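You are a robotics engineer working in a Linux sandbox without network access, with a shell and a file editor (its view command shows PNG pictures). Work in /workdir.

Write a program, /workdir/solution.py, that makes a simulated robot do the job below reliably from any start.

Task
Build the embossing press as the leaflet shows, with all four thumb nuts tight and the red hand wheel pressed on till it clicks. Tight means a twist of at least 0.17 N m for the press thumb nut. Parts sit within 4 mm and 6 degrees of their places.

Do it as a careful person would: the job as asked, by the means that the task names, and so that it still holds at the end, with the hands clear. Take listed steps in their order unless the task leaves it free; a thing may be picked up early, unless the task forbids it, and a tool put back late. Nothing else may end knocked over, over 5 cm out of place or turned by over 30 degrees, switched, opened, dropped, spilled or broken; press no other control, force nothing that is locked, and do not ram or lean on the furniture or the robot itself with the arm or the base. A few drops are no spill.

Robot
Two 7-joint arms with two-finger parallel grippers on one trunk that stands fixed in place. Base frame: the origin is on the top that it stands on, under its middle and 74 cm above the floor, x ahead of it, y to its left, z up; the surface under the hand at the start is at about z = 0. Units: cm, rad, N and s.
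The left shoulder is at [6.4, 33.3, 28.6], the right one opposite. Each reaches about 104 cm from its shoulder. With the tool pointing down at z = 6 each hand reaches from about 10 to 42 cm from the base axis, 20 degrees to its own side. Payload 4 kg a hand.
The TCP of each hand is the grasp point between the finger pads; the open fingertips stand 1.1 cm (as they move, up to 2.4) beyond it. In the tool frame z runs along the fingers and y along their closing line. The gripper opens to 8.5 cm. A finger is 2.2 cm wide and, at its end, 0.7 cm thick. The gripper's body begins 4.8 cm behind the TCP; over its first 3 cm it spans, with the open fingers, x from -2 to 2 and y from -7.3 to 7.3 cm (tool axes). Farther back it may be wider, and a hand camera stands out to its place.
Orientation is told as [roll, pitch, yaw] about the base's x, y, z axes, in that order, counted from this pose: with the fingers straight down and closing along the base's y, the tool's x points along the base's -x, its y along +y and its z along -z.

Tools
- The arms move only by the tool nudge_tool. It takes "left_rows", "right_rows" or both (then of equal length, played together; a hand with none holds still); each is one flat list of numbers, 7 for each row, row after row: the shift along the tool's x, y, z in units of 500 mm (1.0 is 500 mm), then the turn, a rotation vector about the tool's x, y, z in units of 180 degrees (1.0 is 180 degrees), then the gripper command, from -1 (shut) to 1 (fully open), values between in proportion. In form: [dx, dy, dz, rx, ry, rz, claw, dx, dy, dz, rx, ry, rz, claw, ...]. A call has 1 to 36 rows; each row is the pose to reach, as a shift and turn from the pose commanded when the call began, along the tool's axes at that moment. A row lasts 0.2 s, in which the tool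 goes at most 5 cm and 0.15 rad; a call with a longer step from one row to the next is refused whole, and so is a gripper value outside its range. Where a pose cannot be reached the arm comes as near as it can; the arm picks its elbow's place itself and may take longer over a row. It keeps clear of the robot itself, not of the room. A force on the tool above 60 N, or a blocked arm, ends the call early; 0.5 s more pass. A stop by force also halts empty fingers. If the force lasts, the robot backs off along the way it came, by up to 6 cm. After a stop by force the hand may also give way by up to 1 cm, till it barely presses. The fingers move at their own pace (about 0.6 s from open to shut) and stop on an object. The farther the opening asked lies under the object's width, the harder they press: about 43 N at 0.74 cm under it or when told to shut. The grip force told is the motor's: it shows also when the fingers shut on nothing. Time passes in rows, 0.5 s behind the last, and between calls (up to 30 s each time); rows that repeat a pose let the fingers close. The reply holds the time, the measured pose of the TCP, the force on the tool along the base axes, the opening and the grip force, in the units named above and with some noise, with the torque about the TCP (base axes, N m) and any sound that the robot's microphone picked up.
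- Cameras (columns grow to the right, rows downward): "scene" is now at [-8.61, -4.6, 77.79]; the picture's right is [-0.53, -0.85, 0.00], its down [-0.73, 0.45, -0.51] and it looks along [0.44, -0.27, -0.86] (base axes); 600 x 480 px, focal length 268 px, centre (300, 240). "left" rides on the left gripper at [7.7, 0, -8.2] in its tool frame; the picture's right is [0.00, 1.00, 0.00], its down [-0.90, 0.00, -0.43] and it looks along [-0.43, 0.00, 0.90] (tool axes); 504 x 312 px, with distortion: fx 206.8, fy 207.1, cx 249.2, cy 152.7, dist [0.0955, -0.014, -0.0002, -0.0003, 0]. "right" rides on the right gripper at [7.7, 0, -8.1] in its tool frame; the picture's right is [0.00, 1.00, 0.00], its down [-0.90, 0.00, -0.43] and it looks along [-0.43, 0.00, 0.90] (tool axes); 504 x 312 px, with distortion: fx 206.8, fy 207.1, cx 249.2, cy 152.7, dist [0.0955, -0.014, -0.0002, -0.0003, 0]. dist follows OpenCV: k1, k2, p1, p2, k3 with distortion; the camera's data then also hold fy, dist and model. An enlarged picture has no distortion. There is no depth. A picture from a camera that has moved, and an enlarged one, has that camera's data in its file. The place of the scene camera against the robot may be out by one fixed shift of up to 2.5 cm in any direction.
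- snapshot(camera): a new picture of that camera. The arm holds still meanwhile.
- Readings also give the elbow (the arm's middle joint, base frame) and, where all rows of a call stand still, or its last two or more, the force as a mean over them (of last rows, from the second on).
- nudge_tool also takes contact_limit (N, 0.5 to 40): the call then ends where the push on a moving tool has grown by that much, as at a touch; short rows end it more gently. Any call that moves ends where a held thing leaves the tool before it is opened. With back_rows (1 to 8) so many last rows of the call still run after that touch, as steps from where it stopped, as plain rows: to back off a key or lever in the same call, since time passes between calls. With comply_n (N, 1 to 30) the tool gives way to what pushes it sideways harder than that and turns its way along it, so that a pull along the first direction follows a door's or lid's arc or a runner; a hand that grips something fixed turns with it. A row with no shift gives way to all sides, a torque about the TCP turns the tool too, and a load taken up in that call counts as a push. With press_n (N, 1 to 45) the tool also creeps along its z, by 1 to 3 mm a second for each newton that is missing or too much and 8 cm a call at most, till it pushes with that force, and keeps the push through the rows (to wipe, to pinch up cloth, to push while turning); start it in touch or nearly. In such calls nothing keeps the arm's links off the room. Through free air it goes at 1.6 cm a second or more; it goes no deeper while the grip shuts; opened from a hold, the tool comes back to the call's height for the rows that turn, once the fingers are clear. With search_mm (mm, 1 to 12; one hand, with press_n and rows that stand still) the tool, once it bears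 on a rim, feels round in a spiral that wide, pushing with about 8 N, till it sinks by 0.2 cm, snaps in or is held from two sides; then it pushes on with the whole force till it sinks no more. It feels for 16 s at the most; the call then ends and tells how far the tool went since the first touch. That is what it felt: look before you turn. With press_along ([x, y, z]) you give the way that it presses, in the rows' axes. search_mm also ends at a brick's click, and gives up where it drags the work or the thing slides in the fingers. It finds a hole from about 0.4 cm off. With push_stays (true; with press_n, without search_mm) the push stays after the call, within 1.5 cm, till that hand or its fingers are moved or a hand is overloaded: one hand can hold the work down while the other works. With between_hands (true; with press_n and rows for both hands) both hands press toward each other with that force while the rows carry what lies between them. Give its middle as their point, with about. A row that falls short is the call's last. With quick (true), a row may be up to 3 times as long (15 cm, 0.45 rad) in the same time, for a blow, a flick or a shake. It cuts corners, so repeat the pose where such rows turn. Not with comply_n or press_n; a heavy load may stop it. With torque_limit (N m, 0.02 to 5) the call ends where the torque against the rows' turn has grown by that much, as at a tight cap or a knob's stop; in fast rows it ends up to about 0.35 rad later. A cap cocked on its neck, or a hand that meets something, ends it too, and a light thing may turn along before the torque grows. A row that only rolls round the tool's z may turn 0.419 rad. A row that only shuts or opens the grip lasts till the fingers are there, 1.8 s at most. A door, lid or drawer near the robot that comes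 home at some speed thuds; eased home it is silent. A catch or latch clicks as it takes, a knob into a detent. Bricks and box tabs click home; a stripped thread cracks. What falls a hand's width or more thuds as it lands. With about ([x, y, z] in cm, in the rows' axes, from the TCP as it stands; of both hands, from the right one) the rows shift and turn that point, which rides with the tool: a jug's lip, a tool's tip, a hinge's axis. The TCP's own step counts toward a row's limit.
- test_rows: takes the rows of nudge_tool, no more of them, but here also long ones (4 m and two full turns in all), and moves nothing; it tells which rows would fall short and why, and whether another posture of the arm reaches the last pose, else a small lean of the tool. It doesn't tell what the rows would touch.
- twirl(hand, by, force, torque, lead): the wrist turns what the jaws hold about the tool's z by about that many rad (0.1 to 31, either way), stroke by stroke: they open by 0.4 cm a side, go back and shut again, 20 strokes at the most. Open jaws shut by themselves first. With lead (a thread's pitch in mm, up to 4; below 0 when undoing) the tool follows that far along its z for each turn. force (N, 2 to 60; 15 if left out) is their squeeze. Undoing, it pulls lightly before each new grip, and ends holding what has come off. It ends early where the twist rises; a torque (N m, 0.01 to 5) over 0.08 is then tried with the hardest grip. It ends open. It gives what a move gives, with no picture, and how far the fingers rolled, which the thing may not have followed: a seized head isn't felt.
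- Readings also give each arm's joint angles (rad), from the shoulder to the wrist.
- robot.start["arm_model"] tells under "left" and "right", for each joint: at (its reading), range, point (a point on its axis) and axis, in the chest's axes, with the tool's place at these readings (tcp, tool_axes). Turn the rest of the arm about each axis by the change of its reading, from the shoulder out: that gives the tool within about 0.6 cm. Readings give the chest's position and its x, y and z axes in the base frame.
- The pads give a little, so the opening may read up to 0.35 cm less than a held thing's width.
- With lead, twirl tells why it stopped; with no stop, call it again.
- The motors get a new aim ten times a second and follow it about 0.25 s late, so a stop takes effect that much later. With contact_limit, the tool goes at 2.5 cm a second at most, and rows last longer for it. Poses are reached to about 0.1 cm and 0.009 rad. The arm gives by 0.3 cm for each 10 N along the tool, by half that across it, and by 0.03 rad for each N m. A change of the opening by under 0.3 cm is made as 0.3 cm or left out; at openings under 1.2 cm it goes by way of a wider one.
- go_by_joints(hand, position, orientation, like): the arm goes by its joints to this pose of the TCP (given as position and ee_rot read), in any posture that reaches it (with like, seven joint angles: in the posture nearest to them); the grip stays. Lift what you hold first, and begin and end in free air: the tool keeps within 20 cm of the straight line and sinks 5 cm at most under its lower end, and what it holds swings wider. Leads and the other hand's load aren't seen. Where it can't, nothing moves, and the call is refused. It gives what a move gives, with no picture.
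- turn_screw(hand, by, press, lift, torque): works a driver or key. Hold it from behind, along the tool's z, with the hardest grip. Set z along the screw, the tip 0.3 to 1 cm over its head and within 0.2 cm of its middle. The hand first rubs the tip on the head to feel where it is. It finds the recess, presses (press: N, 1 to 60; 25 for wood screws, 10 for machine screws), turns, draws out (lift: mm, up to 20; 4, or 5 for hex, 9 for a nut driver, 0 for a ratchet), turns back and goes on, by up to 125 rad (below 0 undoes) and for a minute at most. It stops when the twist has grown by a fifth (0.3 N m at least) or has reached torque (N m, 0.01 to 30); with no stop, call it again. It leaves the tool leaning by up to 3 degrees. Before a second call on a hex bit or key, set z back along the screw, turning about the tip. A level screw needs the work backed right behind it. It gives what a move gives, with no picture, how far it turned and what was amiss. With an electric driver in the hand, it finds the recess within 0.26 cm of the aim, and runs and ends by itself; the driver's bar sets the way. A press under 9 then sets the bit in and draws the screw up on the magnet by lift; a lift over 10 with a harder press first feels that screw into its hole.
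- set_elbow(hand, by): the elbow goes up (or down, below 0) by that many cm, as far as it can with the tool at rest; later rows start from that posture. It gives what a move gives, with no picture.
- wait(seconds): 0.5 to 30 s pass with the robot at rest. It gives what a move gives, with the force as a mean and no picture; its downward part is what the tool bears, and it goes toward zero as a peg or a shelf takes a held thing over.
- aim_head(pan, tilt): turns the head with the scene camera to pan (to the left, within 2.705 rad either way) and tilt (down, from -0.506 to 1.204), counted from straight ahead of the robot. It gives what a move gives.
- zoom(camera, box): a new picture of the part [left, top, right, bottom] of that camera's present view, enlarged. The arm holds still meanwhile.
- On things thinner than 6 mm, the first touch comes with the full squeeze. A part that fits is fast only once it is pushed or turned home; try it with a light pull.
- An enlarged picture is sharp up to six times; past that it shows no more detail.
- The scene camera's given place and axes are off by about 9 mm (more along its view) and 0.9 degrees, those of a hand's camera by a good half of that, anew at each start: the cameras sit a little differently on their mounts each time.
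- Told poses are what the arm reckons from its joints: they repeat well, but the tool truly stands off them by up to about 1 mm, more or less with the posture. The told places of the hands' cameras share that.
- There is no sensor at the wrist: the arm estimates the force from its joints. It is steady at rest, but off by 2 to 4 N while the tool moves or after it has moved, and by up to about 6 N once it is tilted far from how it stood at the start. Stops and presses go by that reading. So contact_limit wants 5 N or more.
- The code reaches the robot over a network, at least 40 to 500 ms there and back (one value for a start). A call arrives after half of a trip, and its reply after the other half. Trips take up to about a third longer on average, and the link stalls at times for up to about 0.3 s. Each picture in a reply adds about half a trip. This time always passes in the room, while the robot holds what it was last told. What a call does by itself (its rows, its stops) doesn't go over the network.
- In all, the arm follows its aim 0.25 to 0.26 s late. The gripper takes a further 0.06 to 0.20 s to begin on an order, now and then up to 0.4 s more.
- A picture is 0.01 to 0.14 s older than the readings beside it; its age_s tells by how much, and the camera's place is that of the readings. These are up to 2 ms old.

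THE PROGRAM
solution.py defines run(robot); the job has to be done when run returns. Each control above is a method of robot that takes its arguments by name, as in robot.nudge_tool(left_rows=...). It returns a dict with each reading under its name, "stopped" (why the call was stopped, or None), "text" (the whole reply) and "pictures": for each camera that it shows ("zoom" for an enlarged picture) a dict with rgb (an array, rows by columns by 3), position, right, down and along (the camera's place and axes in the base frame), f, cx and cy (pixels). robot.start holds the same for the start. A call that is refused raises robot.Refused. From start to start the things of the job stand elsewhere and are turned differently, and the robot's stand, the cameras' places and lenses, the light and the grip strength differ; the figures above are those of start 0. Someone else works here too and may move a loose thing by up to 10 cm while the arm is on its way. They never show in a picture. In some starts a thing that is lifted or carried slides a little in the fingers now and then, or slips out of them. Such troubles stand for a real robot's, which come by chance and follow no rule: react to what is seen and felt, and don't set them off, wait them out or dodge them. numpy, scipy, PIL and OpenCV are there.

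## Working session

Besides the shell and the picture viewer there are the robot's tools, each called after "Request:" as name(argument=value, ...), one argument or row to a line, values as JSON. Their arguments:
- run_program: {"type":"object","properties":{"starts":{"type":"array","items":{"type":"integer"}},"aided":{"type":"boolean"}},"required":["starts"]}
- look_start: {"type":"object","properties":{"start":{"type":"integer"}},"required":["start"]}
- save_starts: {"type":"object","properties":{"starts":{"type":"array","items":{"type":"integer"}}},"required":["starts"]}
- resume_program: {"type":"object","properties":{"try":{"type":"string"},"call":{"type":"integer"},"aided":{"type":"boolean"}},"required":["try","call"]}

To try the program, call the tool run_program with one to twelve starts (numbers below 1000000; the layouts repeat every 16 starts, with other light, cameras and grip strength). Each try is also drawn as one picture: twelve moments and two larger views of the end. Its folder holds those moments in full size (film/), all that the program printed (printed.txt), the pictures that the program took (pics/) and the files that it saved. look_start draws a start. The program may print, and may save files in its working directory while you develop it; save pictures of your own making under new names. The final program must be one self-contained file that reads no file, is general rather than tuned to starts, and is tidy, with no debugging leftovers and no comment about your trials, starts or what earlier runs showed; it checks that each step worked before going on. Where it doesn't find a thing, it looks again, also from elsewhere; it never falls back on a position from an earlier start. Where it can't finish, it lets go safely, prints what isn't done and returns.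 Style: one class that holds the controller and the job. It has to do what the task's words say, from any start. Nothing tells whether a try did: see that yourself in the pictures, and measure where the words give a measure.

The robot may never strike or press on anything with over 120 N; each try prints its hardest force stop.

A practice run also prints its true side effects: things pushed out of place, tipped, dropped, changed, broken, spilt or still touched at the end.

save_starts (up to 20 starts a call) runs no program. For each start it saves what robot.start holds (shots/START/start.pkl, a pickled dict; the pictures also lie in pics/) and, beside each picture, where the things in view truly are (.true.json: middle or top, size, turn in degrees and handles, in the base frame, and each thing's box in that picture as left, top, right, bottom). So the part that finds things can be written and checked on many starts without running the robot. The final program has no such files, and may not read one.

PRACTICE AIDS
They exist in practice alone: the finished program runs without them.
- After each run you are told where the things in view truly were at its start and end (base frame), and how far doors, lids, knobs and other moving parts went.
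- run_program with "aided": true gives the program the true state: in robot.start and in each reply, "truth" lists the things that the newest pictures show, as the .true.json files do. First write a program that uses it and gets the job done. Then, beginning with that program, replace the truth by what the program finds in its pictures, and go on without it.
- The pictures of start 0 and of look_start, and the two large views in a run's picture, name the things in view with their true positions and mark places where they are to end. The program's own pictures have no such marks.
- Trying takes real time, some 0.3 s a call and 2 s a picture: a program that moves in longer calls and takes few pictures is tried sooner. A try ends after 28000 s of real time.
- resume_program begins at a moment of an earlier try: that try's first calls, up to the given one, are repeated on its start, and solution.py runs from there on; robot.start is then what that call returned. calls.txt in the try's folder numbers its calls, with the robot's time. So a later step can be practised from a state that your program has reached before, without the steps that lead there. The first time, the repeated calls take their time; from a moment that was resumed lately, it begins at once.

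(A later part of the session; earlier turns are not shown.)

```bash
cd /workdir && cat src/f_job.py
```

```text
# ---------------------------------------------------------------- the controller and the job

HANDS = ("left", "right")
ROW_UNITS = np.array([50, 50, 50, np.pi, np.pi, np.pi])
SAFE_HEIGHT = 19.0
RIM_HEIGHT = 2.0
TAPS = np.r_[ring(0.07, 0, n=6)[[0, 3, 1, 4, 2, 5]], ring(0.15, 0, n=10), ring(0.24, 0, n=12)][:, :2]


class PressBuilder:
    """Finds the kit with a hand camera and builds the press step by step."""

    def __init__(self, robot):
        self.robot, self.state = robot, robot.start
        chest = pose(self.state["chest position"], Rotation.from_matrix(np.transpose(self.state["chest axes"])).as_matrix())
        self.arms = {hand: arm_from(self.state["arm_model"][hand], chest) for hand in HANDS}
        self.opening = {hand: OPEN for hand in HANDS}
        scene = self.state["pictures"]["scene"]
        self.middle = scene["position"] - scene["along"] * scene["position"][2] / scene["along"][2]
        self.hand, self.helper = sorted(HANDS, key=lambda hand: apart(self.arms[hand].foot, self.middle))
        self.arm = self.arms[self.hand]
        first = self.state["pictures"][self.hand]
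        self.optics = Record(f=first["f"], centre=np.array([first["cx"], first["cy"]]), dist=first["dist"],
                             size=np.array(first["rgb"].shape[1::-1]), mount=inv(self.tool()) @ camera_pose(first))
        self.lens, self.wood, self.rounds = np.eye(4), None, []
        self.things, self.press, self.held = [], None, None
        self.todo, self.heard = list(SEATS), []

    # ------------------------------------------------------------ moving

    def order(self, name, **arguments):
        self.state = getattr(self.robot, name)(**arguments)
        self.heard += [line for line in self.state["text"].splitlines() if line.startswith("heard")]
        if self.held and "left the tool" in self.state["text"] and self.held.name != "base":
            self.trace("DROP", self.held.name, self.tool()[:3, 3])
            raise RuntimeError("dropped")
        return self.state["stopped"]

    def reading(self, name, hand=None):
        return np.array(self.state[f"{hand or self.hand}_{name}"], float)

    def tool(self, hand=None):
        axes = Rotation.from_euler("xyz", self.reading("ee_rot", hand)).as_matrix()
        return pose(self.reading("position", hand), axes) @ DOWN

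    def follow(self, poses, hand=None, **options):
        """Plays tool poses as rows; tells why it stopped early, if it did."""
        hand = hand or self.hand
        start, claw = self.tool(hand), 2 * self.opening[hand] / OPEN - 1
        while poses:
            steps = [vector_of(inv(start) @ T) for T in poses[:36]]
            rows = [np.r_[v / ROW_UNITS, claw] for v in itertools.takewhile(lambda v: v[3:] @ v[3:] < 8, steps)]
            stopped = self.order("nudge_tool", **{f"{hand}_rows": np.ravel(rows).tolist()}, **options)
            if stopped:
                return stopped
            start, poses = poses[len(rows) - 1], poses[len(rows):]
        return None

    def move(self, goal, pace=3.0, hand=None, **options):
        return self.follow(between(self.tool(hand), goal, pace) + [goal], hand, **options)

    def glide(self, way, **options):
        return self.move(pose(way) @ self.tool(), **options)

    def settle(self, goal, pace=1.0):
        """Moves in free air, and corrects what is left over."""
        for _ in range(3):
            self.move(goal, pace)
            miss = vector_of(inv(self.tool()) @ goal)
            if np.linalg.norm(miss[:3]) < 0.025 and np.linalg.norm(miss[3:]) < 0.003:
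                break

    def jaws(self, opening, hand=None):
        self.opening[hand or self.hand] = opening
        return self.follow([self.tool(hand)], hand)

    def rise(self, height, hand=None):
        here = self.tool(hand)
        if here[2, 3] < height - 0.3:
            self.move(shift(z=height - here[2, 3]) @ here, hand=hand)

    def safe_height(self):
        if not self.held:
            return SAFE_HEIGHT
        hang = -apply(self.held.in_hand, KINDS[self.held.name].shape.corners) @ self.tool()[2, :3]
        return max(SAFE_HEIGHT, PRESS_HEIGHT + 2.5 + hang.max())

    def travel(self, goal, then=(), hand=None):
        """Goes up and over everything to a pose, in a posture that also suits the poses that follow."""
        hand = hand or self.hand
        height = self.safe_height() if hand == self.hand else SAFE_HEIGHT
        above = shift(z=max(0, height - goal[2, 3])) @ goal
        cost, joints = postures(self.arms[hand], [[above, goal, *then]])
        if np.isinf(cost[0]):
            raise RuntimeError("a pose is out of reach")
        self.rise(height, hand)
        self.order("go_by_joints", hand=hand, position=above[:3, 3].tolist(), like=joints[0].tolist(),
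                   orientation=Rotation.from_matrix((above @ DOWN)[:3, :3]).as_euler("xyz").tolist())
        return self.move(goal, hand=hand)

    def headroom(self, poses):
        """How much higher each tool pose must be for the hand and its part to pass over everything."""
        shape = KINDS[self.held.name].shape
        body = np.r_[hand_shape(OPEN).points[::5], apply(self.held.in_hand, shape.points[::3])]
        points = body @ poses[:, :3, :3].transpose(0, 2, 1) + poses[:, None, :3, 3]
        ground = np.full(points.shape[:2], RIM_HEIGHT)
        for thing in self.things:
            if thing is not self.held:
                level = flat(*thing.pose[:2, 3], 0, yaw_of(thing.pose))
                for solid in joined([(KINDS[thing.name].shape, inv(level) @ thing.pose)]).solids:
                    p = apply(inv(level), points)[..., :2]
                    over = ((p > solid.low[:2] - 1.8) & (p < solid.high[:2] + 1.8)).all(axis=-1)
                    ground[over] = np.maximum(ground[over], solid.high[2])
        return (ground + 1.0 - points[..., 2]).max(axis=1)

    def carry(self, goal):
        """Brings the held part to a tool pose, no higher than the things on the way ask for."""
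        start = self.tool()
        for poses in routes(start, goal):
            needed, k = poses[:, 2, 3] + self.headroom(poses), np.arange(len(poses))
            poses[:, 2, 3] = (needed - 2.5 * np.maximum(np.abs(k[:, None] - k) - 1, 0)).max(axis=1)
            room = leeway(self.arm, self.reading("joint angles"), poses)
            self.trace("carry", room, poses[::2, 2, 3].round(0))
            if room > 0.05:
                self.move(shift(z=1.5) @ start, pace=0.5)
                path = [self.tool(), *poses[0 if poses[0, 2, 3] > start[2, 3] + 1.5 else 1:], goal]
                return self.follow([T for a, b in itertools.pairwise(path) for T in between(a, b, 3.0)] + [goal])
        self.trace("carry by joints", self.reading("joint angles"))
        return self.travel(goal)

    # ------------------------------------------------------------ seeing

    def look(self, points):
        """A picture from the working hand, enlarged to hold the points."""
        optics = self.optics
        p = apply(inv(self.tool() @ optics.mount @ self.lens), points)
        xy = p[:, :2] / np.maximum(p[:, 2:], 0.5)
        r2 = np.minimum((xy ** 2).sum(axis=1, keepdims=True), 2.5)
        pixels = xy * (1 + optics.dist[0] * r2 + optics.dist[1] * r2 ** 2) * optics.f + optics.centre
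        low, high = np.clip([pixels.min(axis=0) - 8, pixels.max(axis=0) + 8], 0, optics.size)
        half = optics.size / 2 * max(0.2, *(high - low) / optics.size)
        middle = np.clip((low + high) / 2, half, optics.size - half)
        reply = self.robot.zoom(camera=self.hand, box=np.rint([*middle - half, *middle + half]).astype(int).tolist())
        picture = reply["pictures"]["zoom"]
        if self.wood is None:
            self.wood = wood_colour(picture["rgb"])
        fingers = hand_shape(round(min(OPEN, float(self.reading("grip_width"))), 1))
        view = make_view(picture, self.lens, self.wood, [(fingers, self.tool())])
        view.tool = view.told @ inv(optics.mount)
        return view

    def look_at(self, target, distance, radius):
        """Brings the camera over a place and takes a picture that wide around it."""
        eye = self.optics.mount
        axes = [(turn(Z, yaw) @ turn(Y, 0.445 - lean) @ DOWN)[:3, :3] for lean in (0.1, 0.3, 0.55) for yaw in ALL_ROUND]
        poses = [pose(target - R @ (eye[:3, 3] + distance * eye[:3, 2]), R) for R in axes]
        cost, joints = postures(self.arm, [[T] for T in poses])
        cost += 0.2 * np.abs(joints - self.reading("joint angles")).max(axis=1) + np.repeat([0, 0.2, 1], len(ALL_ROUND))
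        if np.isinf(cost.min()):
            return None
        self.travel(poses[cost.argmin()])
        return self.look(target + ring(radius, 0))

    def around(self, place, leave_out=(), reach=22):
        """The shapes and poses of the things near a place."""
        return [(KINDS[t.name].shape, t.pose) for t in self.things
                if apart(middle_of(t), place) < reach and not any(t is other for other in leave_out)]

    def in_work_area(self, places):
        return (apart(places, self.arm.foot) > 9) & (apart(places, self.middle) < 65) & (places[:, 0] > 5)

    def note(self, view, names):
        """Spots parts of these kinds in a view and keeps the likeliest sightings that do not overlap."""
        seen = [t for t in self.things if t.name in names and not t.seat]
        kept = [t for t in self.things if not any(t is other for other in seen)]
        for name in names:
            part = KINDS[name]
            for fit in spot(view, part, shift(z=part.rest), self.in_work_area, NEEDED[name] + 2):
                seen.append(Record(name=name, pose=fit.pose, score=fit.score / part.sure, seat=None))
        for thing in sorted(seen, key=lambda t: -t.score + 0.3 * (t.name == "nut")):
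            if (thing.score > 0.7 and sum(t.name == thing.name for t in kept) < NEEDED[thing.name]
                    and not any(covers(t, thing) or covers(thing, t) for t in kept)):
                kept.append(thing)
        self.things = kept

    def missing(self, names):
        return [name for name in names if sum(t.name == name for t in self.things) < NEEDED[name]]

    def survey(self, names, first):
        """Looks over the table, from the first places on, until all parts of these kinds have been seen."""
        foot = self.arm.foot * (1, 1, 0)
        bearing = np.arctan2(*(self.middle - foot)[1::-1])
        sweep = [foot + turn(Z, bearing + a)[:3, 0] * r for r in (33, 55) for a in (0, -0.8, 0.8, -1.4, 1.4)]
        for k, target in enumerate([*first, *sweep]):
            wanted = names if k < len(first) else self.missing(names)
            view = self.look_at(target * (1, 1, 0), 40, 20) if wanted else None
            if view:
                self.note(view, wanted)

    def find_base(self):
        """Finds the base from high up; gives that wide view."""
        view = self.look_at(self.middle, 45, 60)
        self.note(view, ["base"])
        self.survey(["base"], [])
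        if self.missing(["base"]):
            raise RuntimeError("the base was not found")
        self.press = next(t for t in self.things if t.name == "base")
        self.press.seat = seat("base", np.eye(4), 0)
        return view

    def set_press(self, T):
        for thing in self.things:
            if thing.seat:
                thing.pose = T @ thing.seat.pose

    def calibrate(self):
        """Circles the camera over the base: that gives the camera's true mounting, and the base's pose."""
        base, foot = KINDS["base"], self.arm.foot
        out = unit((self.press.pose[:3, 3] - foot) * (1, 1, 0))
        spot_ = foot + out * max(23, apart(self.press.pose[:3, 3], foot))
        T, views, label = self.press.pose, [], 0.0
        for roll, aside in ((-2.2, 0), (-0.75, 0), (0.75, 0), (2.2, 0), (0.3, 7), (-0.3, -7)):
            x, y, _ = spot_ + aside * np.cross(Z, out)
            self.travel(flat(x, y, 24, np.arctan2(out[1], out[0]) + np.pi + roll) @ DOWN)
            view = self.look(apply(T @ shift(z=-0.5), box(8.2, 8, (0, 0))).tolist() + apply(T, [(*r, 14) for r in RODS]).tolist())
            turns = (0,) if views else (0, QUARTER)
            fit = max((fit_pose([view], base, T @ turn(Z, a), (1, 1, 0.6, 0.02, 0.02, 0.06)) for a in turns),
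                      key=lambda fit: fit.score)
            fit = fit_pose([view], base, fit.pose, (0.5, 0.5, 0.5, 0.03, 0.03, 0.03), search=False)
            if fit.score > 0.75 * base.sure:
                views.append((view.told, inv(view.camera) @ fit.pose))
                label += label_contrast(view, fit.pose)
                T = flat(*fit.pose[:2, 3], 0, yaw_of(fit.pose))
        if len(views) < 4:
            return False
        self.rounds.append(views)
        self.lens, T, error = calibrate(self.rounds)
        self.set_press(T @ turn(Z, np.pi * (label < 0)))
        self.trace("calibrated", vector_of(self.lens), error, label)
        return True

    def recheck(self, thing):
        """A close look at a loose thing from where the hand is; tells whether it is there."""
        part = KINDS[thing.name]
        view = self.look(padded(corners_of(thing), 1.2))
        blockers = self.around(middle_of(thing), [thing])
        turns = {"base": [0]}.get(thing.name, np.arange(4 // (part.repeats or 4)) * QUARTER)
        fit = max((fit_pose([view], part, thing.pose @ turn(Z, a), (0.7, 0.7, 0, 0, 0, 0.1 * (part.repeats > 0)),
                            blockers=blockers) for a in turns), key=lambda fit: fit.score)
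        self.trace("recheck", thing.name, fit.score, vector_of(inv(thing.pose) @ fit.pose))
        if fit.score < 0.7 * part.sure:
            return False
        thing.pose = fit.pose
        return True

    # ------------------------------------------------------------ taking and placing

    def plan(self, thing, grips, ends, back):
        """Chooses how to hold a thing, so that it can be taken and brought through one of the lists of poses."""
        picks = [thing.pose @ G for G in grips.poses]
        pick_cost, pick_joints = postures(self.arm, [[T @ shift(z=-back), T, shift(z=4) @ T] for T in picks])
        end_cost, end_joints = postures(self.arm, [[T @ G for T in path] for G in grips.poses for path in ends])
        lean = np.array([1 + T[2, 2] for T in picks])
        end_cost[[(path[-1] @ G)[2, 2] > -0.65 for G in grips.poses for path in ends]] = np.inf
        cost = (pick_cost + 10 * lean)[:, None] + end_cost.reshape(len(picks), -1)
        cost += 0.05 * np.abs(end_joints.reshape(len(picks), -1, 7) - pick_joints[:, None]).sum(axis=2)
        fingers = hand_shape(round(grips.opening, 1))
        near = self.around(middle_of(thing), [thing])
        built = [(KINDS[t.name].shape, t.pose) for t in self.things if t.seat and t is not thing]
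        room = functools.cache(lambda i: min([clearance(fingers, picks[i], *other) for other in near], default=5))
        best = (np.inf, None, None)
        for i, j in zip(*np.unravel_index(np.argsort(cost, axis=None), cost.shape)):
            if cost[i, j] >= best[0]:
                break
            gap = min([room(i)] + [clearance(fingers, ends[j][-1] @ grips.poses[i], *other) for other in built
                                   if other[0] is not KINDS["bed"].shape or thing.name != "die"])
            total = cost[i, j] + 8 * max(0, 0.4 - gap) + 20 * (gap <= 0)
            if total < best[0]:
                best = (total, grips.poses[i], ends[j])
        self.trace("plan", thing.name, best[0])
        if best[1] is None:
            raise RuntimeError(f"the {thing.name} is out of reach")
        return best[1:]

    def take(self, thing, grips, ends):
        """Looks closely at a thing and grips it. Gives the chosen list of poses, or None if it did not work."""
        back = 16 if thing.name == "base" else 9
        for _ in range(3):
            G, path = self.plan(thing, grips, ends(), back)
            expected = thing.pose
            self.opening[self.hand] = OPEN
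            self.travel(expected @ G @ shift(z=-back), [expected @ G])
            if not self.recheck(thing):
                return None
            change = vector_of(inv(expected) @ thing.pose)
            if np.linalg.norm(change[:3]) < 1.0 and abs(change[5]) < 0.2:
                break
        goal = thing.pose @ G
        self.opening[self.hand] = grips.opening
        self.settle(goal @ shift(z=-(back - 3 if thing.name == "base" else 4.5)), pace=2)
        stopped = self.move(goal, pace=0.5, contact_limit=8)
        if not stopped:
            self.settle(goal)
            self.jaws(0)
        self.trace("grip", stopped, self.reading("grip_width"), vector_of(inv(goal) @ self.tool()))
        if stopped or abs(self.reading("grip_width") - grips.width) > 0.45:
            self.jaws(grips.opening)
            self.move(goal @ shift(z=-back))
            return None
        thing.in_hand, self.held = inv(self.tool()) @ thing.pose, thing
        return path

    def let_go(self, away=None):
        thing, self.held = self.held, None
        self.jaws(GRIPS[thing.name].opening)
        self.move((shift(z=6) if away is None else away) @ self.tool())

    def observe(self):
        """Measures, in one picture, how the held part sits in the fingers and where the press stands."""
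        thing, part = self.held, KINDS[self.held.name]
        firm = [t for t in self.things if t.seat and t.name in ("base", "frame", "top plate")]
        rest = [(KINDS[t.name].shape, t.pose) for t in self.things if t.seat and not any(t is f for f in firm)]
        press = Record(shape=joined([(KINDS[t.name].shape, t.seat.pose) for t in firm]), colour="dark",
                       core=KINDS["base"].core)
        thing.pose = self.tool() @ thing.in_hand
        view = self.look(np.r_[padded(corners_of(thing), 0.5), padded(corners_of(self.press), 0.5)])
        pads = view.tool @ shift(z=tip_length(GRIPS[thing.name].width) - 0.6)
        fit = fit_pose([view], part, view.tool @ thing.in_hand, (0.2, 0.05, 0.2, 0.005, 0.04, 0.005), pads,
                       [(press.shape, self.press.pose), *rest])
        thing.pose, thing.in_hand = fit.pose, inv(view.tool) @ fit.pose
        stand = fit_pose([view], press, self.press.pose, (0.25, 0.25, 0.05, 0.002, 0.002, 0.02),
                         self.press.pose @ shift(z=10), [(part.shape, thing.pose), *rest])
        self.trace("observe", fit.score, fit.step, stand.support, stand.step)
        self.set_press(upright(stand.pose, 10))
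        return fit.score > 0.5 * part.sure and stand.support > 0.5

    def tool_for(self, place, height):
        """The tool pose that holds the part this high over its seat."""
        return self.press.pose @ place @ shift(z=height) @ inv(self.held.in_hand)

    def height_over(self, place):
        return (inv(self.press.pose @ place) @ self.tool() @ self.held.in_hand)[2, 3]

    def lower(self, place, home):
        """Lowers the held part into its seat. Where it catches, it taps round for the way. Tells if it got home."""
        axes = (self.press.pose @ place)[:3, :3]
        caught, taps, last = np.inf, iter(()), np.zeros(2)
        while True:
            stopped = self.glide(-(self.height_over(place) + 0.4) * axes[:, 2], pace=0.15, contact_limit=7)
            height = self.height_over(place)
            self.trace("lower", stopped, height, last)
            if height < home:
                return True
            if height < caught - 0.3:
                caught, taps, last = height, iter(TAPS), np.zeros(2)
            tap = next(taps, None)
            if tap is None:
                return False
            self.glide(0.15 * axes[:, 2], pace=0.15)
            self.glide(axes[:, :2] @ (tap - last))
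            last = tap

    def tighten(self, place):
        for _ in range(6):
            self.order("twirl", hand=self.hand, by=31, force=15, torque=0.25, lead=1.0)
            self.trace("twirl", self.height_over(place), self.reading("joint angles"))
            if "rose to the torque" in self.state["text"]:
                return True

    def snap_wheel(self):
        """Backs the press with the other hand and pushes on the wheel's cap till it clicks."""
        T = self.press.pose
        along = T[:3, 0]
        leaning = (turn(Z, np.pi) @ turn(Y, np.pi / 4) @ DOWN)[:3, :3]
        brace = T @ pose((-4.8, 0, 7.6) - leaning @ (1.1, 0, tip_length(4.5)), leaning)
        axes = inv(T)[:3, :3] @ self.tool()[:3, :3]
        push = T @ pose((8.15, 0, 7.3) - axes @ (-1.1, 0, tip_length(0)), axes)
        self.opening[self.helper] = 4.5
        self.travel(pose(-3 * along) @ brace, [brace], hand=self.helper)
        self.move(pose(-0.6 * along) @ brace, 1, hand=self.helper)
        self.move(pose(0.8 * along) @ brace, 0.1, hand=self.helper, contact_limit=8)
        self.jaws(0)
        self.settle(pose(1.0 * along) @ push)
        self.heard = []
        self.trace("touch", self.glide(-2 * along, pace=0.12, contact_limit=7), (inv(push) @ self.tool())[:3, 3])
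        for force in (26, 34, 42):
            self.follow([self.tool()] * 12, press_n=force, press_along=(-along @ self.tool()[:3, :3]).tolist())
            self.trace("pushed", force, (self.tool() - push)[:3, 3] @ T[:3, :3], self.reading("wrist_force") @ T[:3, :3], self.reading("wrist_force", self.helper) @ T[:3, :3])
            if self.heard:
                break
        self.move(pose(4 * along) @ push, 1)
        self.move(pose(-4 * along) @ brace, 1, hand=self.helper)
        for hand in HANDS:
            self.rise(25, hand)

    def inspect(self, thing):
        """A look at a part that has just been built in."""
        view = self.look(np.r_[padded(corners_of(thing), 1.0)])
        fit = fit_pose([view], KINDS[thing.name], thing.pose, (0.2, 0.2, 0.3, 0.02, 0.02, 0.02),
                       blockers=self.around(middle_of(thing), [thing]))
        self.trace("inspect", thing.name, fit.score, fit.length, vector_of(inv(thing.pose) @ fit.pose))
        if thing.name == "bed":
            found = inv(self.press.pose) @ fit.pose
            thing.seat.pose = flat(*found[:2, 3], thing.seat.pose[2, 3], yaw_of(found))

    def fit_part(self, target):
        """Takes one part and builds it in."""
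        name = target.name
        top = target.entry + 1.5
        if name != "wheel":
            top = max(top, PRESS_HEIGHT + 0.6 - target.pose[2, 3] - KINDS[name].shape.corners[:, 2].min())
        if name == "die":
            bed = next(t for t in self.things if t.name == "bed")
            target = seat(name, bed.seat.pose @ shift(0, -5.05, 0.6), target.entry)

        def ends():
            return [[T @ shift(z=top), T] for T in twins(name, self.press.pose @ target.pose)]

        loose = [t for t in self.things if t.name == name and not t.seat]
        thing = min(loose, key=lambda t: apart(middle_of(t), self.press.pose @ target.pose[:, 3]))
        path = self.take(thing, GRIPS[name], ends)
        if path is None:
            raise RuntimeError("no grip")
        place = inv(self.press.pose) @ path[-1]
        self.carry(self.tool_for(place, top))
        self.observe()
        if top > target.entry + 2:
            self.settle(self.tool_for(place, target.entry + 0.8))
            self.observe()
        self.settle(self.tool_for(place, target.entry + 0.3))
        if not self.lower(place, {"nut": 1.0, "wheel": 0.45}.get(name, 0.15)):
            raise RuntimeError(f"the {name} did not go home")
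        if name == "nut" and not CONFIG.get("no_twirl"):
            self.checkpoint("twirl")
            self.tighten(place)
        thing.seat = seat(name, place, target.entry)
        self.set_press(self.press.pose)
        self.let_go(pose(6 * (self.press.pose @ place)[:3, 2]))
        self.inspect(thing)
        if name == "wheel":
            self.snap_wheel()

    # ------------------------------------------------------------ the job

    def choose_station(self, view):
        """A free place between the parts where the hand can work straight down, the wheel's side facing away
        from the helping arm."""
        foot, here = self.arm.foot * (1, 1, 0), self.press.pose[:3, 3]
        ground = np.array(grid(np.arange(-26, 26, 0.5), np.arange(-26, 26, 0.5), [0.6])) + here * (1, 1, 0)
        seen = in_sight(view, ground, [(make_shape([box(8.2, 8, (0, 14))]), self.press.pose)])
        bare = cv2.blur(view.colours["wood"], (5, 5))
        taken = ground[seen & (sample(bare, project(view, ground)) < 0.2)]
        places = np.array(grid(np.arange(-18, 18.5), np.arange(-18, 18.5), [0])) + here * (1, 1, 0)
        room = np.array([apart(taken, p).min(initial=99) for p in places])
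        hull = ConvexHull(np.vstack([corners_of(t) for t in self.things])[:, :2]).equations
        outside = np.maximum((places[:, :2] @ hull[:, :2].T + hull[:, 2]).max(axis=1), 0)
        cost = (3 * np.maximum(12.5 - room, 0) + 2 * np.maximum(30 - apart(places, foot), 0) + outside
                + 0.1 * apart(places, here))
        best = places[cost.argmin()]
        side = np.cross(Z, best - foot)
        side *= np.sign(side @ (best - self.arms[self.helper].foot))
        self.trace("station", best, room[cost.argmin()], outside[cost.argmin()], apart(best, foot))
        return flat(*best, np.arctan2(side[1], side[0]))

    def slide_base(self, station):
        """Slides the base over the table by one of its walls, turning it in stages."""
        for _ in range(4):
            T = self.press.pose
            angle = wrap(yaw_of(station) - yaw_of(T))
            if apart(T[:3, 3], station[:3, 3]) < 1.5 and abs(angle) < 0.15:
                return

            def ends(share):
                T = self.press.pose
                return [[flat(*T[:3, 3] + (station - T)[:3, 3] * min(1, 2 * s), yaw_of(T) + share * angle * s)
                         for s in np.linspace(0, 1, 7)]]

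            for hold, share in (("wall faces", 1), ("wall faces", 0.6), ("wall faces", 0.3), ("wall ends", 0)):
                try:
                    self.plan(self.press, GRIPS[hold], ends(share), 16)
                    break
                except RuntimeError:
                    continue
            self.trace("slide", angle, hold, share)
            path = self.take(self.press, GRIPS[hold], lambda: ends(share))
            if path is None:
                raise RuntimeError("no grip on the base")
            lift = 0.8 if share else 0.1
            poses = [self.tool()] + [shift(z=lift) @ T @ inv(self.press.in_hand) for T in path]
            stopped = self.follow([T for a, b in itertools.pairwise(poses) for T in between(a, b, 0.8, 0.06)])
            T = self.tool() @ self.press.in_hand
            self.trace("slid", stopped, vector_of(inv(path[-1]) @ T), self.reading("wrist_force"), self.reading("ft_torque"), self.reading("grip_width"))
            self.move(shift(z=-lift) @ self.tool(), pace=0.2, contact_limit=18)
            self.set_press(flat(*T[:2, 3], 0, yaw_of(T)))
            self.held = None
            self.jaws(GRIPS[hold].opening)
            self.move(self.tool() @ shift(z=-13))
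            self.recheck(self.press)

    def prepare(self):
        """Clears the other arm away, finds everything, and puts the base where the work is done."""
        for hand in HANDS:
            self.rise(30, hand)
        foot = self.arms[self.helper].foot
        self.travel(flat(foot[0] + 35, foot[1], 32, QUARTER) @ DOWN, hand=self.helper)
        wide = self.find_base()
        self.calibrate()
        wide = self.look_at(self.press.pose[:3, 3], 45, 40)
        names = list(KINDS)[1:]
        self.note(wide, ["frame", "block", "top plate", "wheel"])
        groups = [[middle_of(t) for t in self.things if t.name in group]
                  for group in (("frame", "block"), ("top plate", "wheel"))]
        self.things = [self.press]
        self.survey(names, [np.mean(group, axis=0) for group in groups if group])
        self.trace("things", self.missing(names), [(t.name, round(float(t.score), 2)) for t in self.things])
        self.station = self.choose_station(wide)
        self.checkpoint("surveyed")

    def build(self):
        if not self.press:
            self.prepare()
        if len(self.rounds) < 2:
            self.slide_base(self.station)
            self.calibrate()
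        while self.todo:
            self.checkpoint(self.todo[0].name)
            self.fit_part(self.todo[0])
            self.todo.pop(0)


def run(robot):
    PressBuilder(robot).build()
```

View /workdir/start0/pics/000_scene.png

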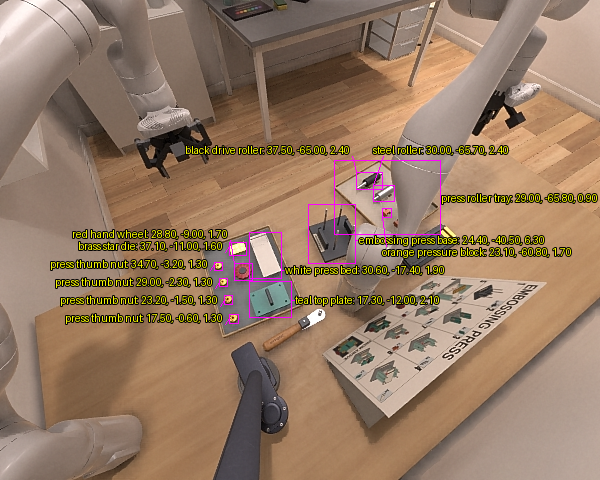

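```bash
cd /workdir && ls runs | tail -20 && ls runs/019_start50 | head -30 && cut -c1-220 runs/019_start50/printed.txt | head -150
```

```text
009_start4
010_start4
011_start1
011_start10
011_start4
012_start1
013_start1
014_start1
015_start1
016_start1
017_start1
018_start1
019_start48
019_start49
019_start50
019_start51
019_start52
019_start53
019_start54
019_start55
calls.txt
film
film.png
fit_0005.jpg
fit_0008.jpg
fit_0011.jpg
fit_0014.jpg
fit_0017.jpg
fit_0020.jpg
fit_0023.jpg
fit_0026.jpg
fit_0029.jpg
fit_0032.jpg
fit_0035.jpg
fit_0038.jpg
fit_0051.jpg
fit_0055.jpg
fit_0058.jpg
fit_0061.jpg
fit_0064.jpg
fit_0067.jpg
fit_0070.jpg
fit_0073.jpg
fit_0084.jpg
fit_0122.jpg
fit_0126.jpg
fit_0137.jpg
fit_0146.jpg
fit_0150.jpg
fit_0161.jpg
  23   51.8 calibrated [ 0.243 -0.403 -0.382 -0.006  0.005 -0.005] 0.000 7.112
  35   85.6 things [] [('base', 1.06), ('wheel', 1.67), ('die', 1.12), ('top plate', 1.11), ('bed', 1.06), ('frame', 1.03), ('frame', 1.03), ('block', 1.02), ('block', 1.0), ('nut', 1.22), ('steel roller', 0.92), ('nut',
  35   85.6 station [ 35.732 -37.63    0.   ] 15.500 0.000 30.101
  35   85.6 === checkpoint surveyed cpu 18
  35   85.6 plan base 2.727
  35   85.6 slide 0.067 wall faces 1
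  35   85.6 plan base 2.727
  38   91.8 recheck base 0.846 [ 0.048  0.002 -0.     0.    -0.    -0.002]
  46  108.4 grip None 1.01 [-0.064 -0.083 -0.059 -0.005  0.006  0.002]
  47  112.9 slid None [ 0.019  0.016  0.877 -0.01   0.     0.001] [  2.3   1.4 -18.7] [-0.42 -0.45  0.07] 1.01
  51  118.3 recheck base 0.813 [-0.105  0.056 -0.     0.    -0.     0.003]
  70  169.2 calibrated [ 0.236 -0.392 -0.371 -0.006  0.005 -0.006] 0.000 7.614
  70  169.2 === checkpoint frame cpu 23
  70  169.2 plan frame 0.145
  73  174.8 recheck frame 0.739 [-0.022 -0.    -0.     0.    -0.     0.002]
  81  188.9 grip None 7.22 [ 0.094 -0.008  0.029 -0.009  0.003 -0.004]
  81  188.9 carry 0.211 [11. 12. 13. 13. 12. 11. 12. 17. 22. 22. 22. 22. 22.]
  84  197.2 observe 0.909 [-0.139 -0.023  0.126  0.    -0.003 -0.002] 0.894 [-0.005  0.018  0.004 -0.     0.     0.001]
   # 88 nudge_tool | row 6: CONTACT
  88  204.4 lower row 6: CONTACT 11.038 [0. 0.]
   # 91 nudge_tool | row 18: CONTACT
  91  211.3 lower row 18: CONTACT 9.028 [0.07 0.  ]
   # 94 nudge_tool | row 4: CONTACT
  94  215.5 lower row 4: CONTACT 9.038 [0.07 0.  ]
   # 97 nudge_tool | row 4: CONTACT
  97  219.8 lower row 4: CONTACT 9.020 [-0.07  0.  ]
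   # 100 nudge_tool | row 4: CONTACT
 100  223.9 lower row 4: CONTACT 9.038 [0.035 0.061]
   # 103 nudge_tool | row 4: CONTACT
 103  228.3 lower row 4: CONTACT 9.018 [-0.035 -0.061]
   # 106 nudge_tool | row 4: CONTACT
 106  232.6 lower row 4: CONTACT 9.058 [-0.035  0.061]
   # 109 nudge_tool | row 4: CONTACT
 109  236.9 lower row 4: CONTACT 9.028 [ 0.035 -0.061]
   # 112 nudge_tool | row 4: CONTACT
 112  241.1 lower row 4: CONTACT 9.018 [0.15 0.  ]
   # 115 nudge_tool | row 5: CONTACT
 115  245.4 lower row 5: CONTACT 9.028 [0.121 0.088]
   # 119 nudge_tool | row 29: CONTACT
 119  262.6 lower row 29: CONTACT -0.132 [0.046 0.143]
 122  265.4 inspect frame 0.789 1650.630 [ 0.012  0.041 -0.144  0.002 -0.003  0.009]
 122  265.4 === checkpoint frame cpu 25
 122  265.4 plan frame 0.132
 126  274.1 recheck frame 0.797 [-0.039 -0.005 -0.     0.    -0.    -0.   ]
 134  287.9 grip None 7.22 [ 0.015  0.018 -0.021  0.004  0.005 -0.004]
 134  287.9 carry 0.270 [11. 11. 13. 13. 13. 13. 12. 12. 11. 14. 19. 22. 22.]
 137  296.2 observe 0.888 [-0.149 -0.02   0.128 -0.003 -0.     0.   ] 0.874 [-0.088 -0.021 -0.012  0.     0.     0.002]
   # 143 nudge_tool | row 9: CONTACT
 143  320.2 lower row 9: CONTACT -0.130 [0. 0.]
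 146  323.1 inspect frame 0.825 1870.321 [-0.03  -0.047 -0.08   0.001 -0.003 -0.   ]
 146  323.1 === checkpoint steel roller cpu 27
 146  323.1 plan steel roller 0.342
 150  330.7 recheck steel roller 0.720 [-0.021 -0.552 -0.    -0.     0.    -0.048]
 158  344.6 grip None 3. [-0.048  0.038  0.1    0.002  0.002  0.002]
 158  344.6 carry 0.306 [ 6.  6.  6.  6.  6.  8. 13. 16. 16. 16. 16. 16. 16.]
 161  352.7 observe 0.557 [-0.004  0.004  0.024 -0.    -0.013  0.   ] 0.882 [ 0.082  0.035 -0.002 -0.    -0.    -0.001]
 165  358.2 observe 0.568 [-0.014  0.006  0.006 -0.    -0.005  0.   ] 0.850 [ 0.017 -0.016 -0.021 -0.    -0.    -0.   ]
   # 170 nudge_tool | row 19: CONTACT
 170  375.7 lower row 19: CONTACT 0.060 [0. 0.]
 173  378.5 inspect steel roller 0.546 512.815 [ 0.057 -0.06  -0.016 -0.     0.003  0.002]
 173  378.5 === checkpoint bed cpu 29
 173  378.5 plan bed 0.730
 177  395.2 recheck bed 0.896 [ 0.02   0.076  0.    -0.    -0.    -0.004]
 185  409.6 grip None 5.66 [-0.024 -0.002 -0.004 -0.001  0.002 -0.008]
 185  409.6 carry -2.927 [ 5.  5.  5.  5.  5.  6. 11. 16. 16. 16. 16. 16. 16.]
 185  409.6 carry 0.282 [ 5. 10. 15. 16. 16. 16. 16. 16. 16. 16. 16. 16. 16.]
 189  423.5 observe 0.903 [ 0.03  -0.026  0.044 -0.    -0.     0.002] 0.852 [ 0.042 -0.071 -0.054 -0.001 -0.    -0.003]
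 193  429.6 observe 0.551 [-0.005 -0.003  0.    -0.    -0.003  0.001] 0.932 [-0.011 -0.084 -0.009 -0.    -0.     0.001]
   # 197 nudge_tool | row 9: CONTACT
 197  437.1 lower row 9: CONTACT 0.041 [0. 0.]
 200  440.0 inspect bed 0.715 1589.770 [0.039 0.126 0.154 0.001 0.003 0.001]
 200  440.0 === checkpoint die cpu 32
 200  440.0 plan die 4.031
 204  447.1 recheck die 0.991 [-0.026  0.122  0.     0.     0.    -0.002]
 212  461.1 grip None 4.8 [-0.011 -0.025  0.021 -0.     0.002  0.005]
 212  461.1 carry 0.200 [ 5.  5.  5.  5.  5.  5. 10. 15. 16. 16. 16. 16. 16.]
 215  469.2 observe 0.850 [-0.061 -0.018  0.005  0.     0.001 -0.001] 0.851 [-0.051  0.157 -0.027 -0.    -0.     0.004]
 219  475.4 observe 0.724 [ 0.04  -0.012  0.019  0.    -0.012 -0.   ] 0.772 [-0.023 -0.002 -0.025 -0.    -0.     0.001]
   # 223 nudge_tool | row 4: CONTACT
 223  481.9 lower row 4: CONTACT 0.513 [0. 0.]
   # 226 nudge_tool | row 4: CONTACT
 226  486.3 lower row 4: CONTACT 0.495 [0.07 0.  ]
   # 229 nudge_tool | row 3: CONTACT
 229  490.4 lower row 3: CONTACT 0.495 [-0.07  0.  ]
   # 232 nudge_tool | row 3: CONTACT
 232  494.6 lower row 3: CONTACT 0.495 [0.035 0.061]
   # 235 nudge_tool | row 5: CONTACT
 235  499.2 lower row 5: CONTACT 0.476 [-0.035 -0.061]
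   # 238 nudge_tool | row 4: CONTACT
 238  503.3 lower row 4: CONTACT 0.513 [-0.035  0.061]
   # 241 nudge_tool | row 4: CONTACT
 241  507.8 lower row 4: CONTACT 0.494 [ 0.035 -0.061]
   # 244 nudge_tool | row 4: CONTACT
 244  511.9 lower row 4: CONTACT 0.485 [0.15 0.  ]
   # 247 nudge_tool | row 6: CONTACT
 247  516.6 lower row 6: CONTACT 0.142 [0.121 0.088]
 250  519.5 inspect die 0.745 1044.136 [ 0.025 -0.087  0.341  0.003  0.001  0.001]
 250  519.5 === checkpoint drive roller cpu 34
 250  519.5 plan drive roller 0.241
 254  526.9 recheck drive roller 0.808 [-0.019 -0.012 -0.     0.    -0.    -0.007]
 262  541.1 grip None 3. [-0.068 -0.014 -0.12  -0.003  0.003 -0.001]
 262  541.1 carry 0.357 [ 6.  6.  6.  6.  6.  8. 11. 15. 17. 17. 17. 17. 17.]
 266  550.0 observe 0.837 [-0.    -0.028  0.033  0.    -0.012 -0.001] 0.877 [ 0.086 -0.018  0.022  0.     0.    -0.002]
 270  555.4 observe 0.864 [-0.013 -0.007  0.016  0.    -0.003 -0.001] 0.886 [-0.005  0.014  0.024  0.     0.001  0.   ]
   # 274 nudge_tool | row 29: CONTACT
 274  566.9 lower row 29: CONTACT 0.079 [0. 0.]
 277  569.8 inspect drive roller 0.690 664.399 [ 0.019  0.007  0.04  -0.     0.002 -0.   ]
 277  569.8 === checkpoint block cpu 36
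 277  569.8 plan block 0.299
 281  577.4 recheck block 0.844 [ 0.011 -0.131 -0.    -0.    -0.    -0.021]
 289  590.6 grip None 2.07 [-0.015  0.025  0.077  0.007  0.004 -0.001]
 289  590.6 carry 0.316 [ 7.  7.  7.  7. 12. 14. 15. 17. 17. 17. 17. 17. 17.]
 292  598.7 observe 0.790 [-0.054 -0.006  0.018  0.     0.008 -0.   ] 0.851 [-0.036 -0.03  -0.03  -0.001  0.001 -0.001]
 296  603.9 observe 0.819 [-0.039 -0.009  0.044  0.    -0.003 -0.   ] 0.835 [ 0.008 -0.015 -0.011 -0.     0.     0.003]
   # 300 nudge_tool | row 19: CONTACT
 300  613.5 lower row 19: CONTACT 0.099 [0. 0.]
 303  616.2 inspect block 0.924 822.260 [-0.029 -0.027  0.062  0.01  -0.002  0.008]
 303  616.2 === checkpoint block cpu 39
 303  616.2 plan block 0.500
 307  624.0 recheck block 0.867 [ 0.011 -0.095 -0.    -0.    -0.    -0.021]
 315  637.6 grip None 2.07 [-0.047 -0.06  -0.039 -0.005 -0.001  0.008]
 315  637.6 carry 0.230 [ 7.  7.  7.  7.  7.  7. 10. 15. 15. 15. 17. 17. 17.]
 318  645.6 observe 0.812 [-0.035 -0.037 -0.001  0.     0.005 -0.   ] 0.831 [-0.017 -0.037 -0.    -0.    -0.    -0.002]
 322  650.8 observe 0.804 [-0.042 -0.007  0.047  0.    -0.002  0.   ] 0.815 [-0.024 -0.053  0.011 -0.001 -0.    -0.004]
   # 326 nudge_tool | row 16: CONTACT
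 326  659.5 lower row 16: CONTACT 0.891 [0. 0.]
   # 329 nudge_tool | row 4: CONTACT
 329  663.8 lower row 4: CONTACT 0.951 [0.07 0.  ]
   # 332 nudge_tool | row 11: CONTACT
 332  669.6 lower row 11: CONTACT 0.111 [-0.07  0.  ]
 335  672.5 inspect block 0.902 865.907 [-0.001 -0.066  0.065  0.009 -0.003 -0.001]
 335  672.5 === checkpoint top plate cpu 41
 335  672.5 plan top plate 0.893
 339  680.3 recheck top plate 0.910 [ 0.021  0.073 -0.     0.    -0.     0.001]
 347  693.9 grip None 1.01 [-0.035  0.012 -0.013  0.     0.002  0.   ]
 347  693.9 carry 0.299 [ 7.  7.  7.  7.  7. 10. 15. 17. 17. 17. 17. 17. 17.]
 350  702.2 observe 0.867 [ 0.006 -0.018  0.012  0.001 -0.003 -0.002] 0.815 [ 0.009  0.041  0.012 -0.     0.    -0.001]
   # 354 nudge_tool | row 19: CONTACT
 354  712.0 lower row 19: CONTACT 0.462 [0. 0.]
   # 357 nudge_tool | row 7: CONTACT
 357  717.0 lower row 7: CONTACT 0.044 [0.07 0.  ]
 360  719.9 inspect top plate 0.828 1792.382 [ 0.015 -0.044  0.068  0.004  0.     0.009]
 360  719.9 === checkpoint nut cpu 43
 360  719.9 plan nut 0.150
 363  725.9 recheck nut 0.779 [-0.039 -0.022  0.    -0.     0.     0.   ]
 371  739.1 grip None 2.3 [ 0.025 -0.002  0.069  0.004 -0.002  0.007]
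 371  739.1 carry 0.263 [ 6.  6.  6.  6.  6.  6.  6.  6. 10. 15. 15. 16. 16.]
 374  747.2 observe 0.785 [ 0.002 -0.02   0.018  0.    -0.003  0.   ] 0.801 [ 0.009  0.062  0.036  0.    -0.     0.003]
   # 378 nudge_tool | row 12: CONTACT
 378  755.5 lower row 12: CONTACT 0.684 [0. 0.]
```

```bash
cd /workdir && cat dev/q1.py dev/q2.py dev/ed.py dev/taps.py; ls dev; ls shots; grep -h "DROP\|left the tool" -r runs/*/printed.txt | cut -c1-400
```

```text
import sys,glob,pickle; sys.path.insert(0,'/workdir'); sys.path.insert(0,'/workdir/dev')
import solution as S; from solution import *
S.fit_pose=S._fit; fit_pose=S._fit
def load(f):
    d=pickle.load(open(f,'rb'))
    v=make_view(d['picture'],d['lens'],d['wood'],[(hand_shape(round(min(OPEN,d['w']),1)),d['tool'])]); v.tool=d['tool']
    return v,d
if __name__=='__main__':
  for f in sorted(glob.glob(f'/workdir/runs/{sys.argv[1]}/view_*.pkl')):
    v,d=load(f)
    bed=[t for t in d['things'] if t.name=='bed' and t.seat]
    if not bed: continue
    bed=bed[0]
    bl=[(KINDS[t.name].shape,t.pose) for t in d['things'] if t is not bed and (t.seat or t is d['held'])]
    if d['held']: bl.append((KINDS[d['held'].name].shape,v.tool@d['held'].in_hand))
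    fit=fit_pose([v],KINDS['bed'],bed.pose,(0.1,0.4,0.01,0,0,0.01),blockers=bl)
    if fit.length>100: print(f[-8:-4],d['held'] and d['held'].name,round(fit.support,2),int(fit.length),(inv(d['press'].pose)@fit.pose)[:3,3].round(2))
from q1 import *
base=KINDS['base']
def measure(view,T):
    out=[]
    c=log_colour(view.rgb)
    for sign in SIDES:
        vals=[]
        for xs in (np.linspace(-3,3,9),(-5.6,-4.6,4.6,5.6)):
            p=apply(T,grid(xs,(sign*5.8,sign*6.55),[1.4])); p=p[in_sight(view,p,[(base.shape,T)])]
            vals.append(np.median([sample(c[...,k],project(view,p)) for k in range(3)],axis=1) if len(p)>=4 else np.full(3,np.nan))
        out.append(vals[0]-vals[1])
    return out
for s in range(48,56):
    fs=sorted(glob.glob(f'/workdir/runs/019_start{s}/view_*.pkl'))
    T=pickle.load(open(fs[7],'rb'))['press'].pose
    row=[]
    for f in fs[1:7]:
        v,d=load(f); fit=fit_pose([v],base,T,(0.7,0.7,0.7,0.02,0.02,0.03)); a,b=measure(v,fit.pose)
        row.append(f'{a[0]+a[1]:.2f}/{a[2]:.2f} {b[0]+b[1]:.2f}/{b[2]:.2f}')
    print(s,' | '.join(row).replace('nan/nan','-'))
def sub(f, a, b, count=1):
    s = open(f).read(); assert a in s, (f, a); open(f, 'w').write(s.replace(a, b, count))
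def cut(f, start, end, new):
    s = open(f).read(); i = s.index(start); j = s.index(end, i); open(f, 'w').write(s[:i] + new + s[j:])
A, B, C, D, E, F, H = ['/workdir/' + p for p in ('src/a_geom.py', 'src/b_parts.py', 'src/c_kin.py', 'src/d_vision.py', 'src/e_steps.py', 'src/f_job.py', 'dev/harness.py')]
import sys,glob,re,collections
out=collections.defaultdict(list)
for f in sorted(glob.glob(f'/workdir/runs/{sys.argv[1]}*/log.txt') or glob.glob(f'/workdir/runs/{sys.argv[1]}*/printed.txt')):
    cur=None
    for l in open(f):
        m=re.search(r'checkpoint (.*) cpu',l)
        if m and m[1]!='twirl': cur=[]; out[m[1]].append(cur)
        m=re.search(r' lower .*?(-?\d+\.\d+) \[',l)
        if m and cur is not None: cur.append(float(m[1]))
for k,v in out.items():
    v=[c for c in v if c]
    if v: print(k,' | '.join(f'{len(c)-1}@{c[0]:.1f}>{c[-1]:.2f}' if len(c)>1 else f'{c[0]:.2f}' for c in v))
c1.py
close.pkl
ctl0.py
data.py
e1.py
e2.py
e3.py
e4.py
e5.py
ed.py
g1.py
harness.py
k1.py
leaf.png
leaf.py
lib0.py
m.png
m1.py
m2.png
m2.py
m3.py
m4.py
mont.py
q1.py
q2.py
r1.py
r2.py
refine.py
t1.py
t2.py
t3.py
taps.py
v0.py
v1.py
x1.py
x2.py
0
1
10
11
12
13
14
15
2
3
4
5
6
7
8
9
   # 64 nudge_tool | stopped in row 8 (right hand): the held thing left the tool; the commanded pose is now the measured one | stopped in row 8 (right hand): the held thing left the tool; the commanded pose is now the measured one
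  64  134.5 slid stopped in row 8 (right hand): the held thing left the tool; the commanded pose is now the measured one [-3.916 -3.699  0.255 -0.009  0.008  0.899] [-0.8 -7.5  3.1]
   # 66 nudge_tool | stopped in row 26 (right hand): the held thing left the tool; the commanded pose is now the measured one | stopped in row 26 (right hand): the held thing left the tool; the commanded pose is now the measured one
  66  139.8 slid stopped in row 26 (right hand): the held thing left the tool; the commanded pose is now the measured one [ 0.655  1.285  0.489  0.014 -0.007  0.07 ] [ 4.  -5.   3.4]
   # 65 go_by_joints | heard: thud / stopped: the held thing left the tool
```

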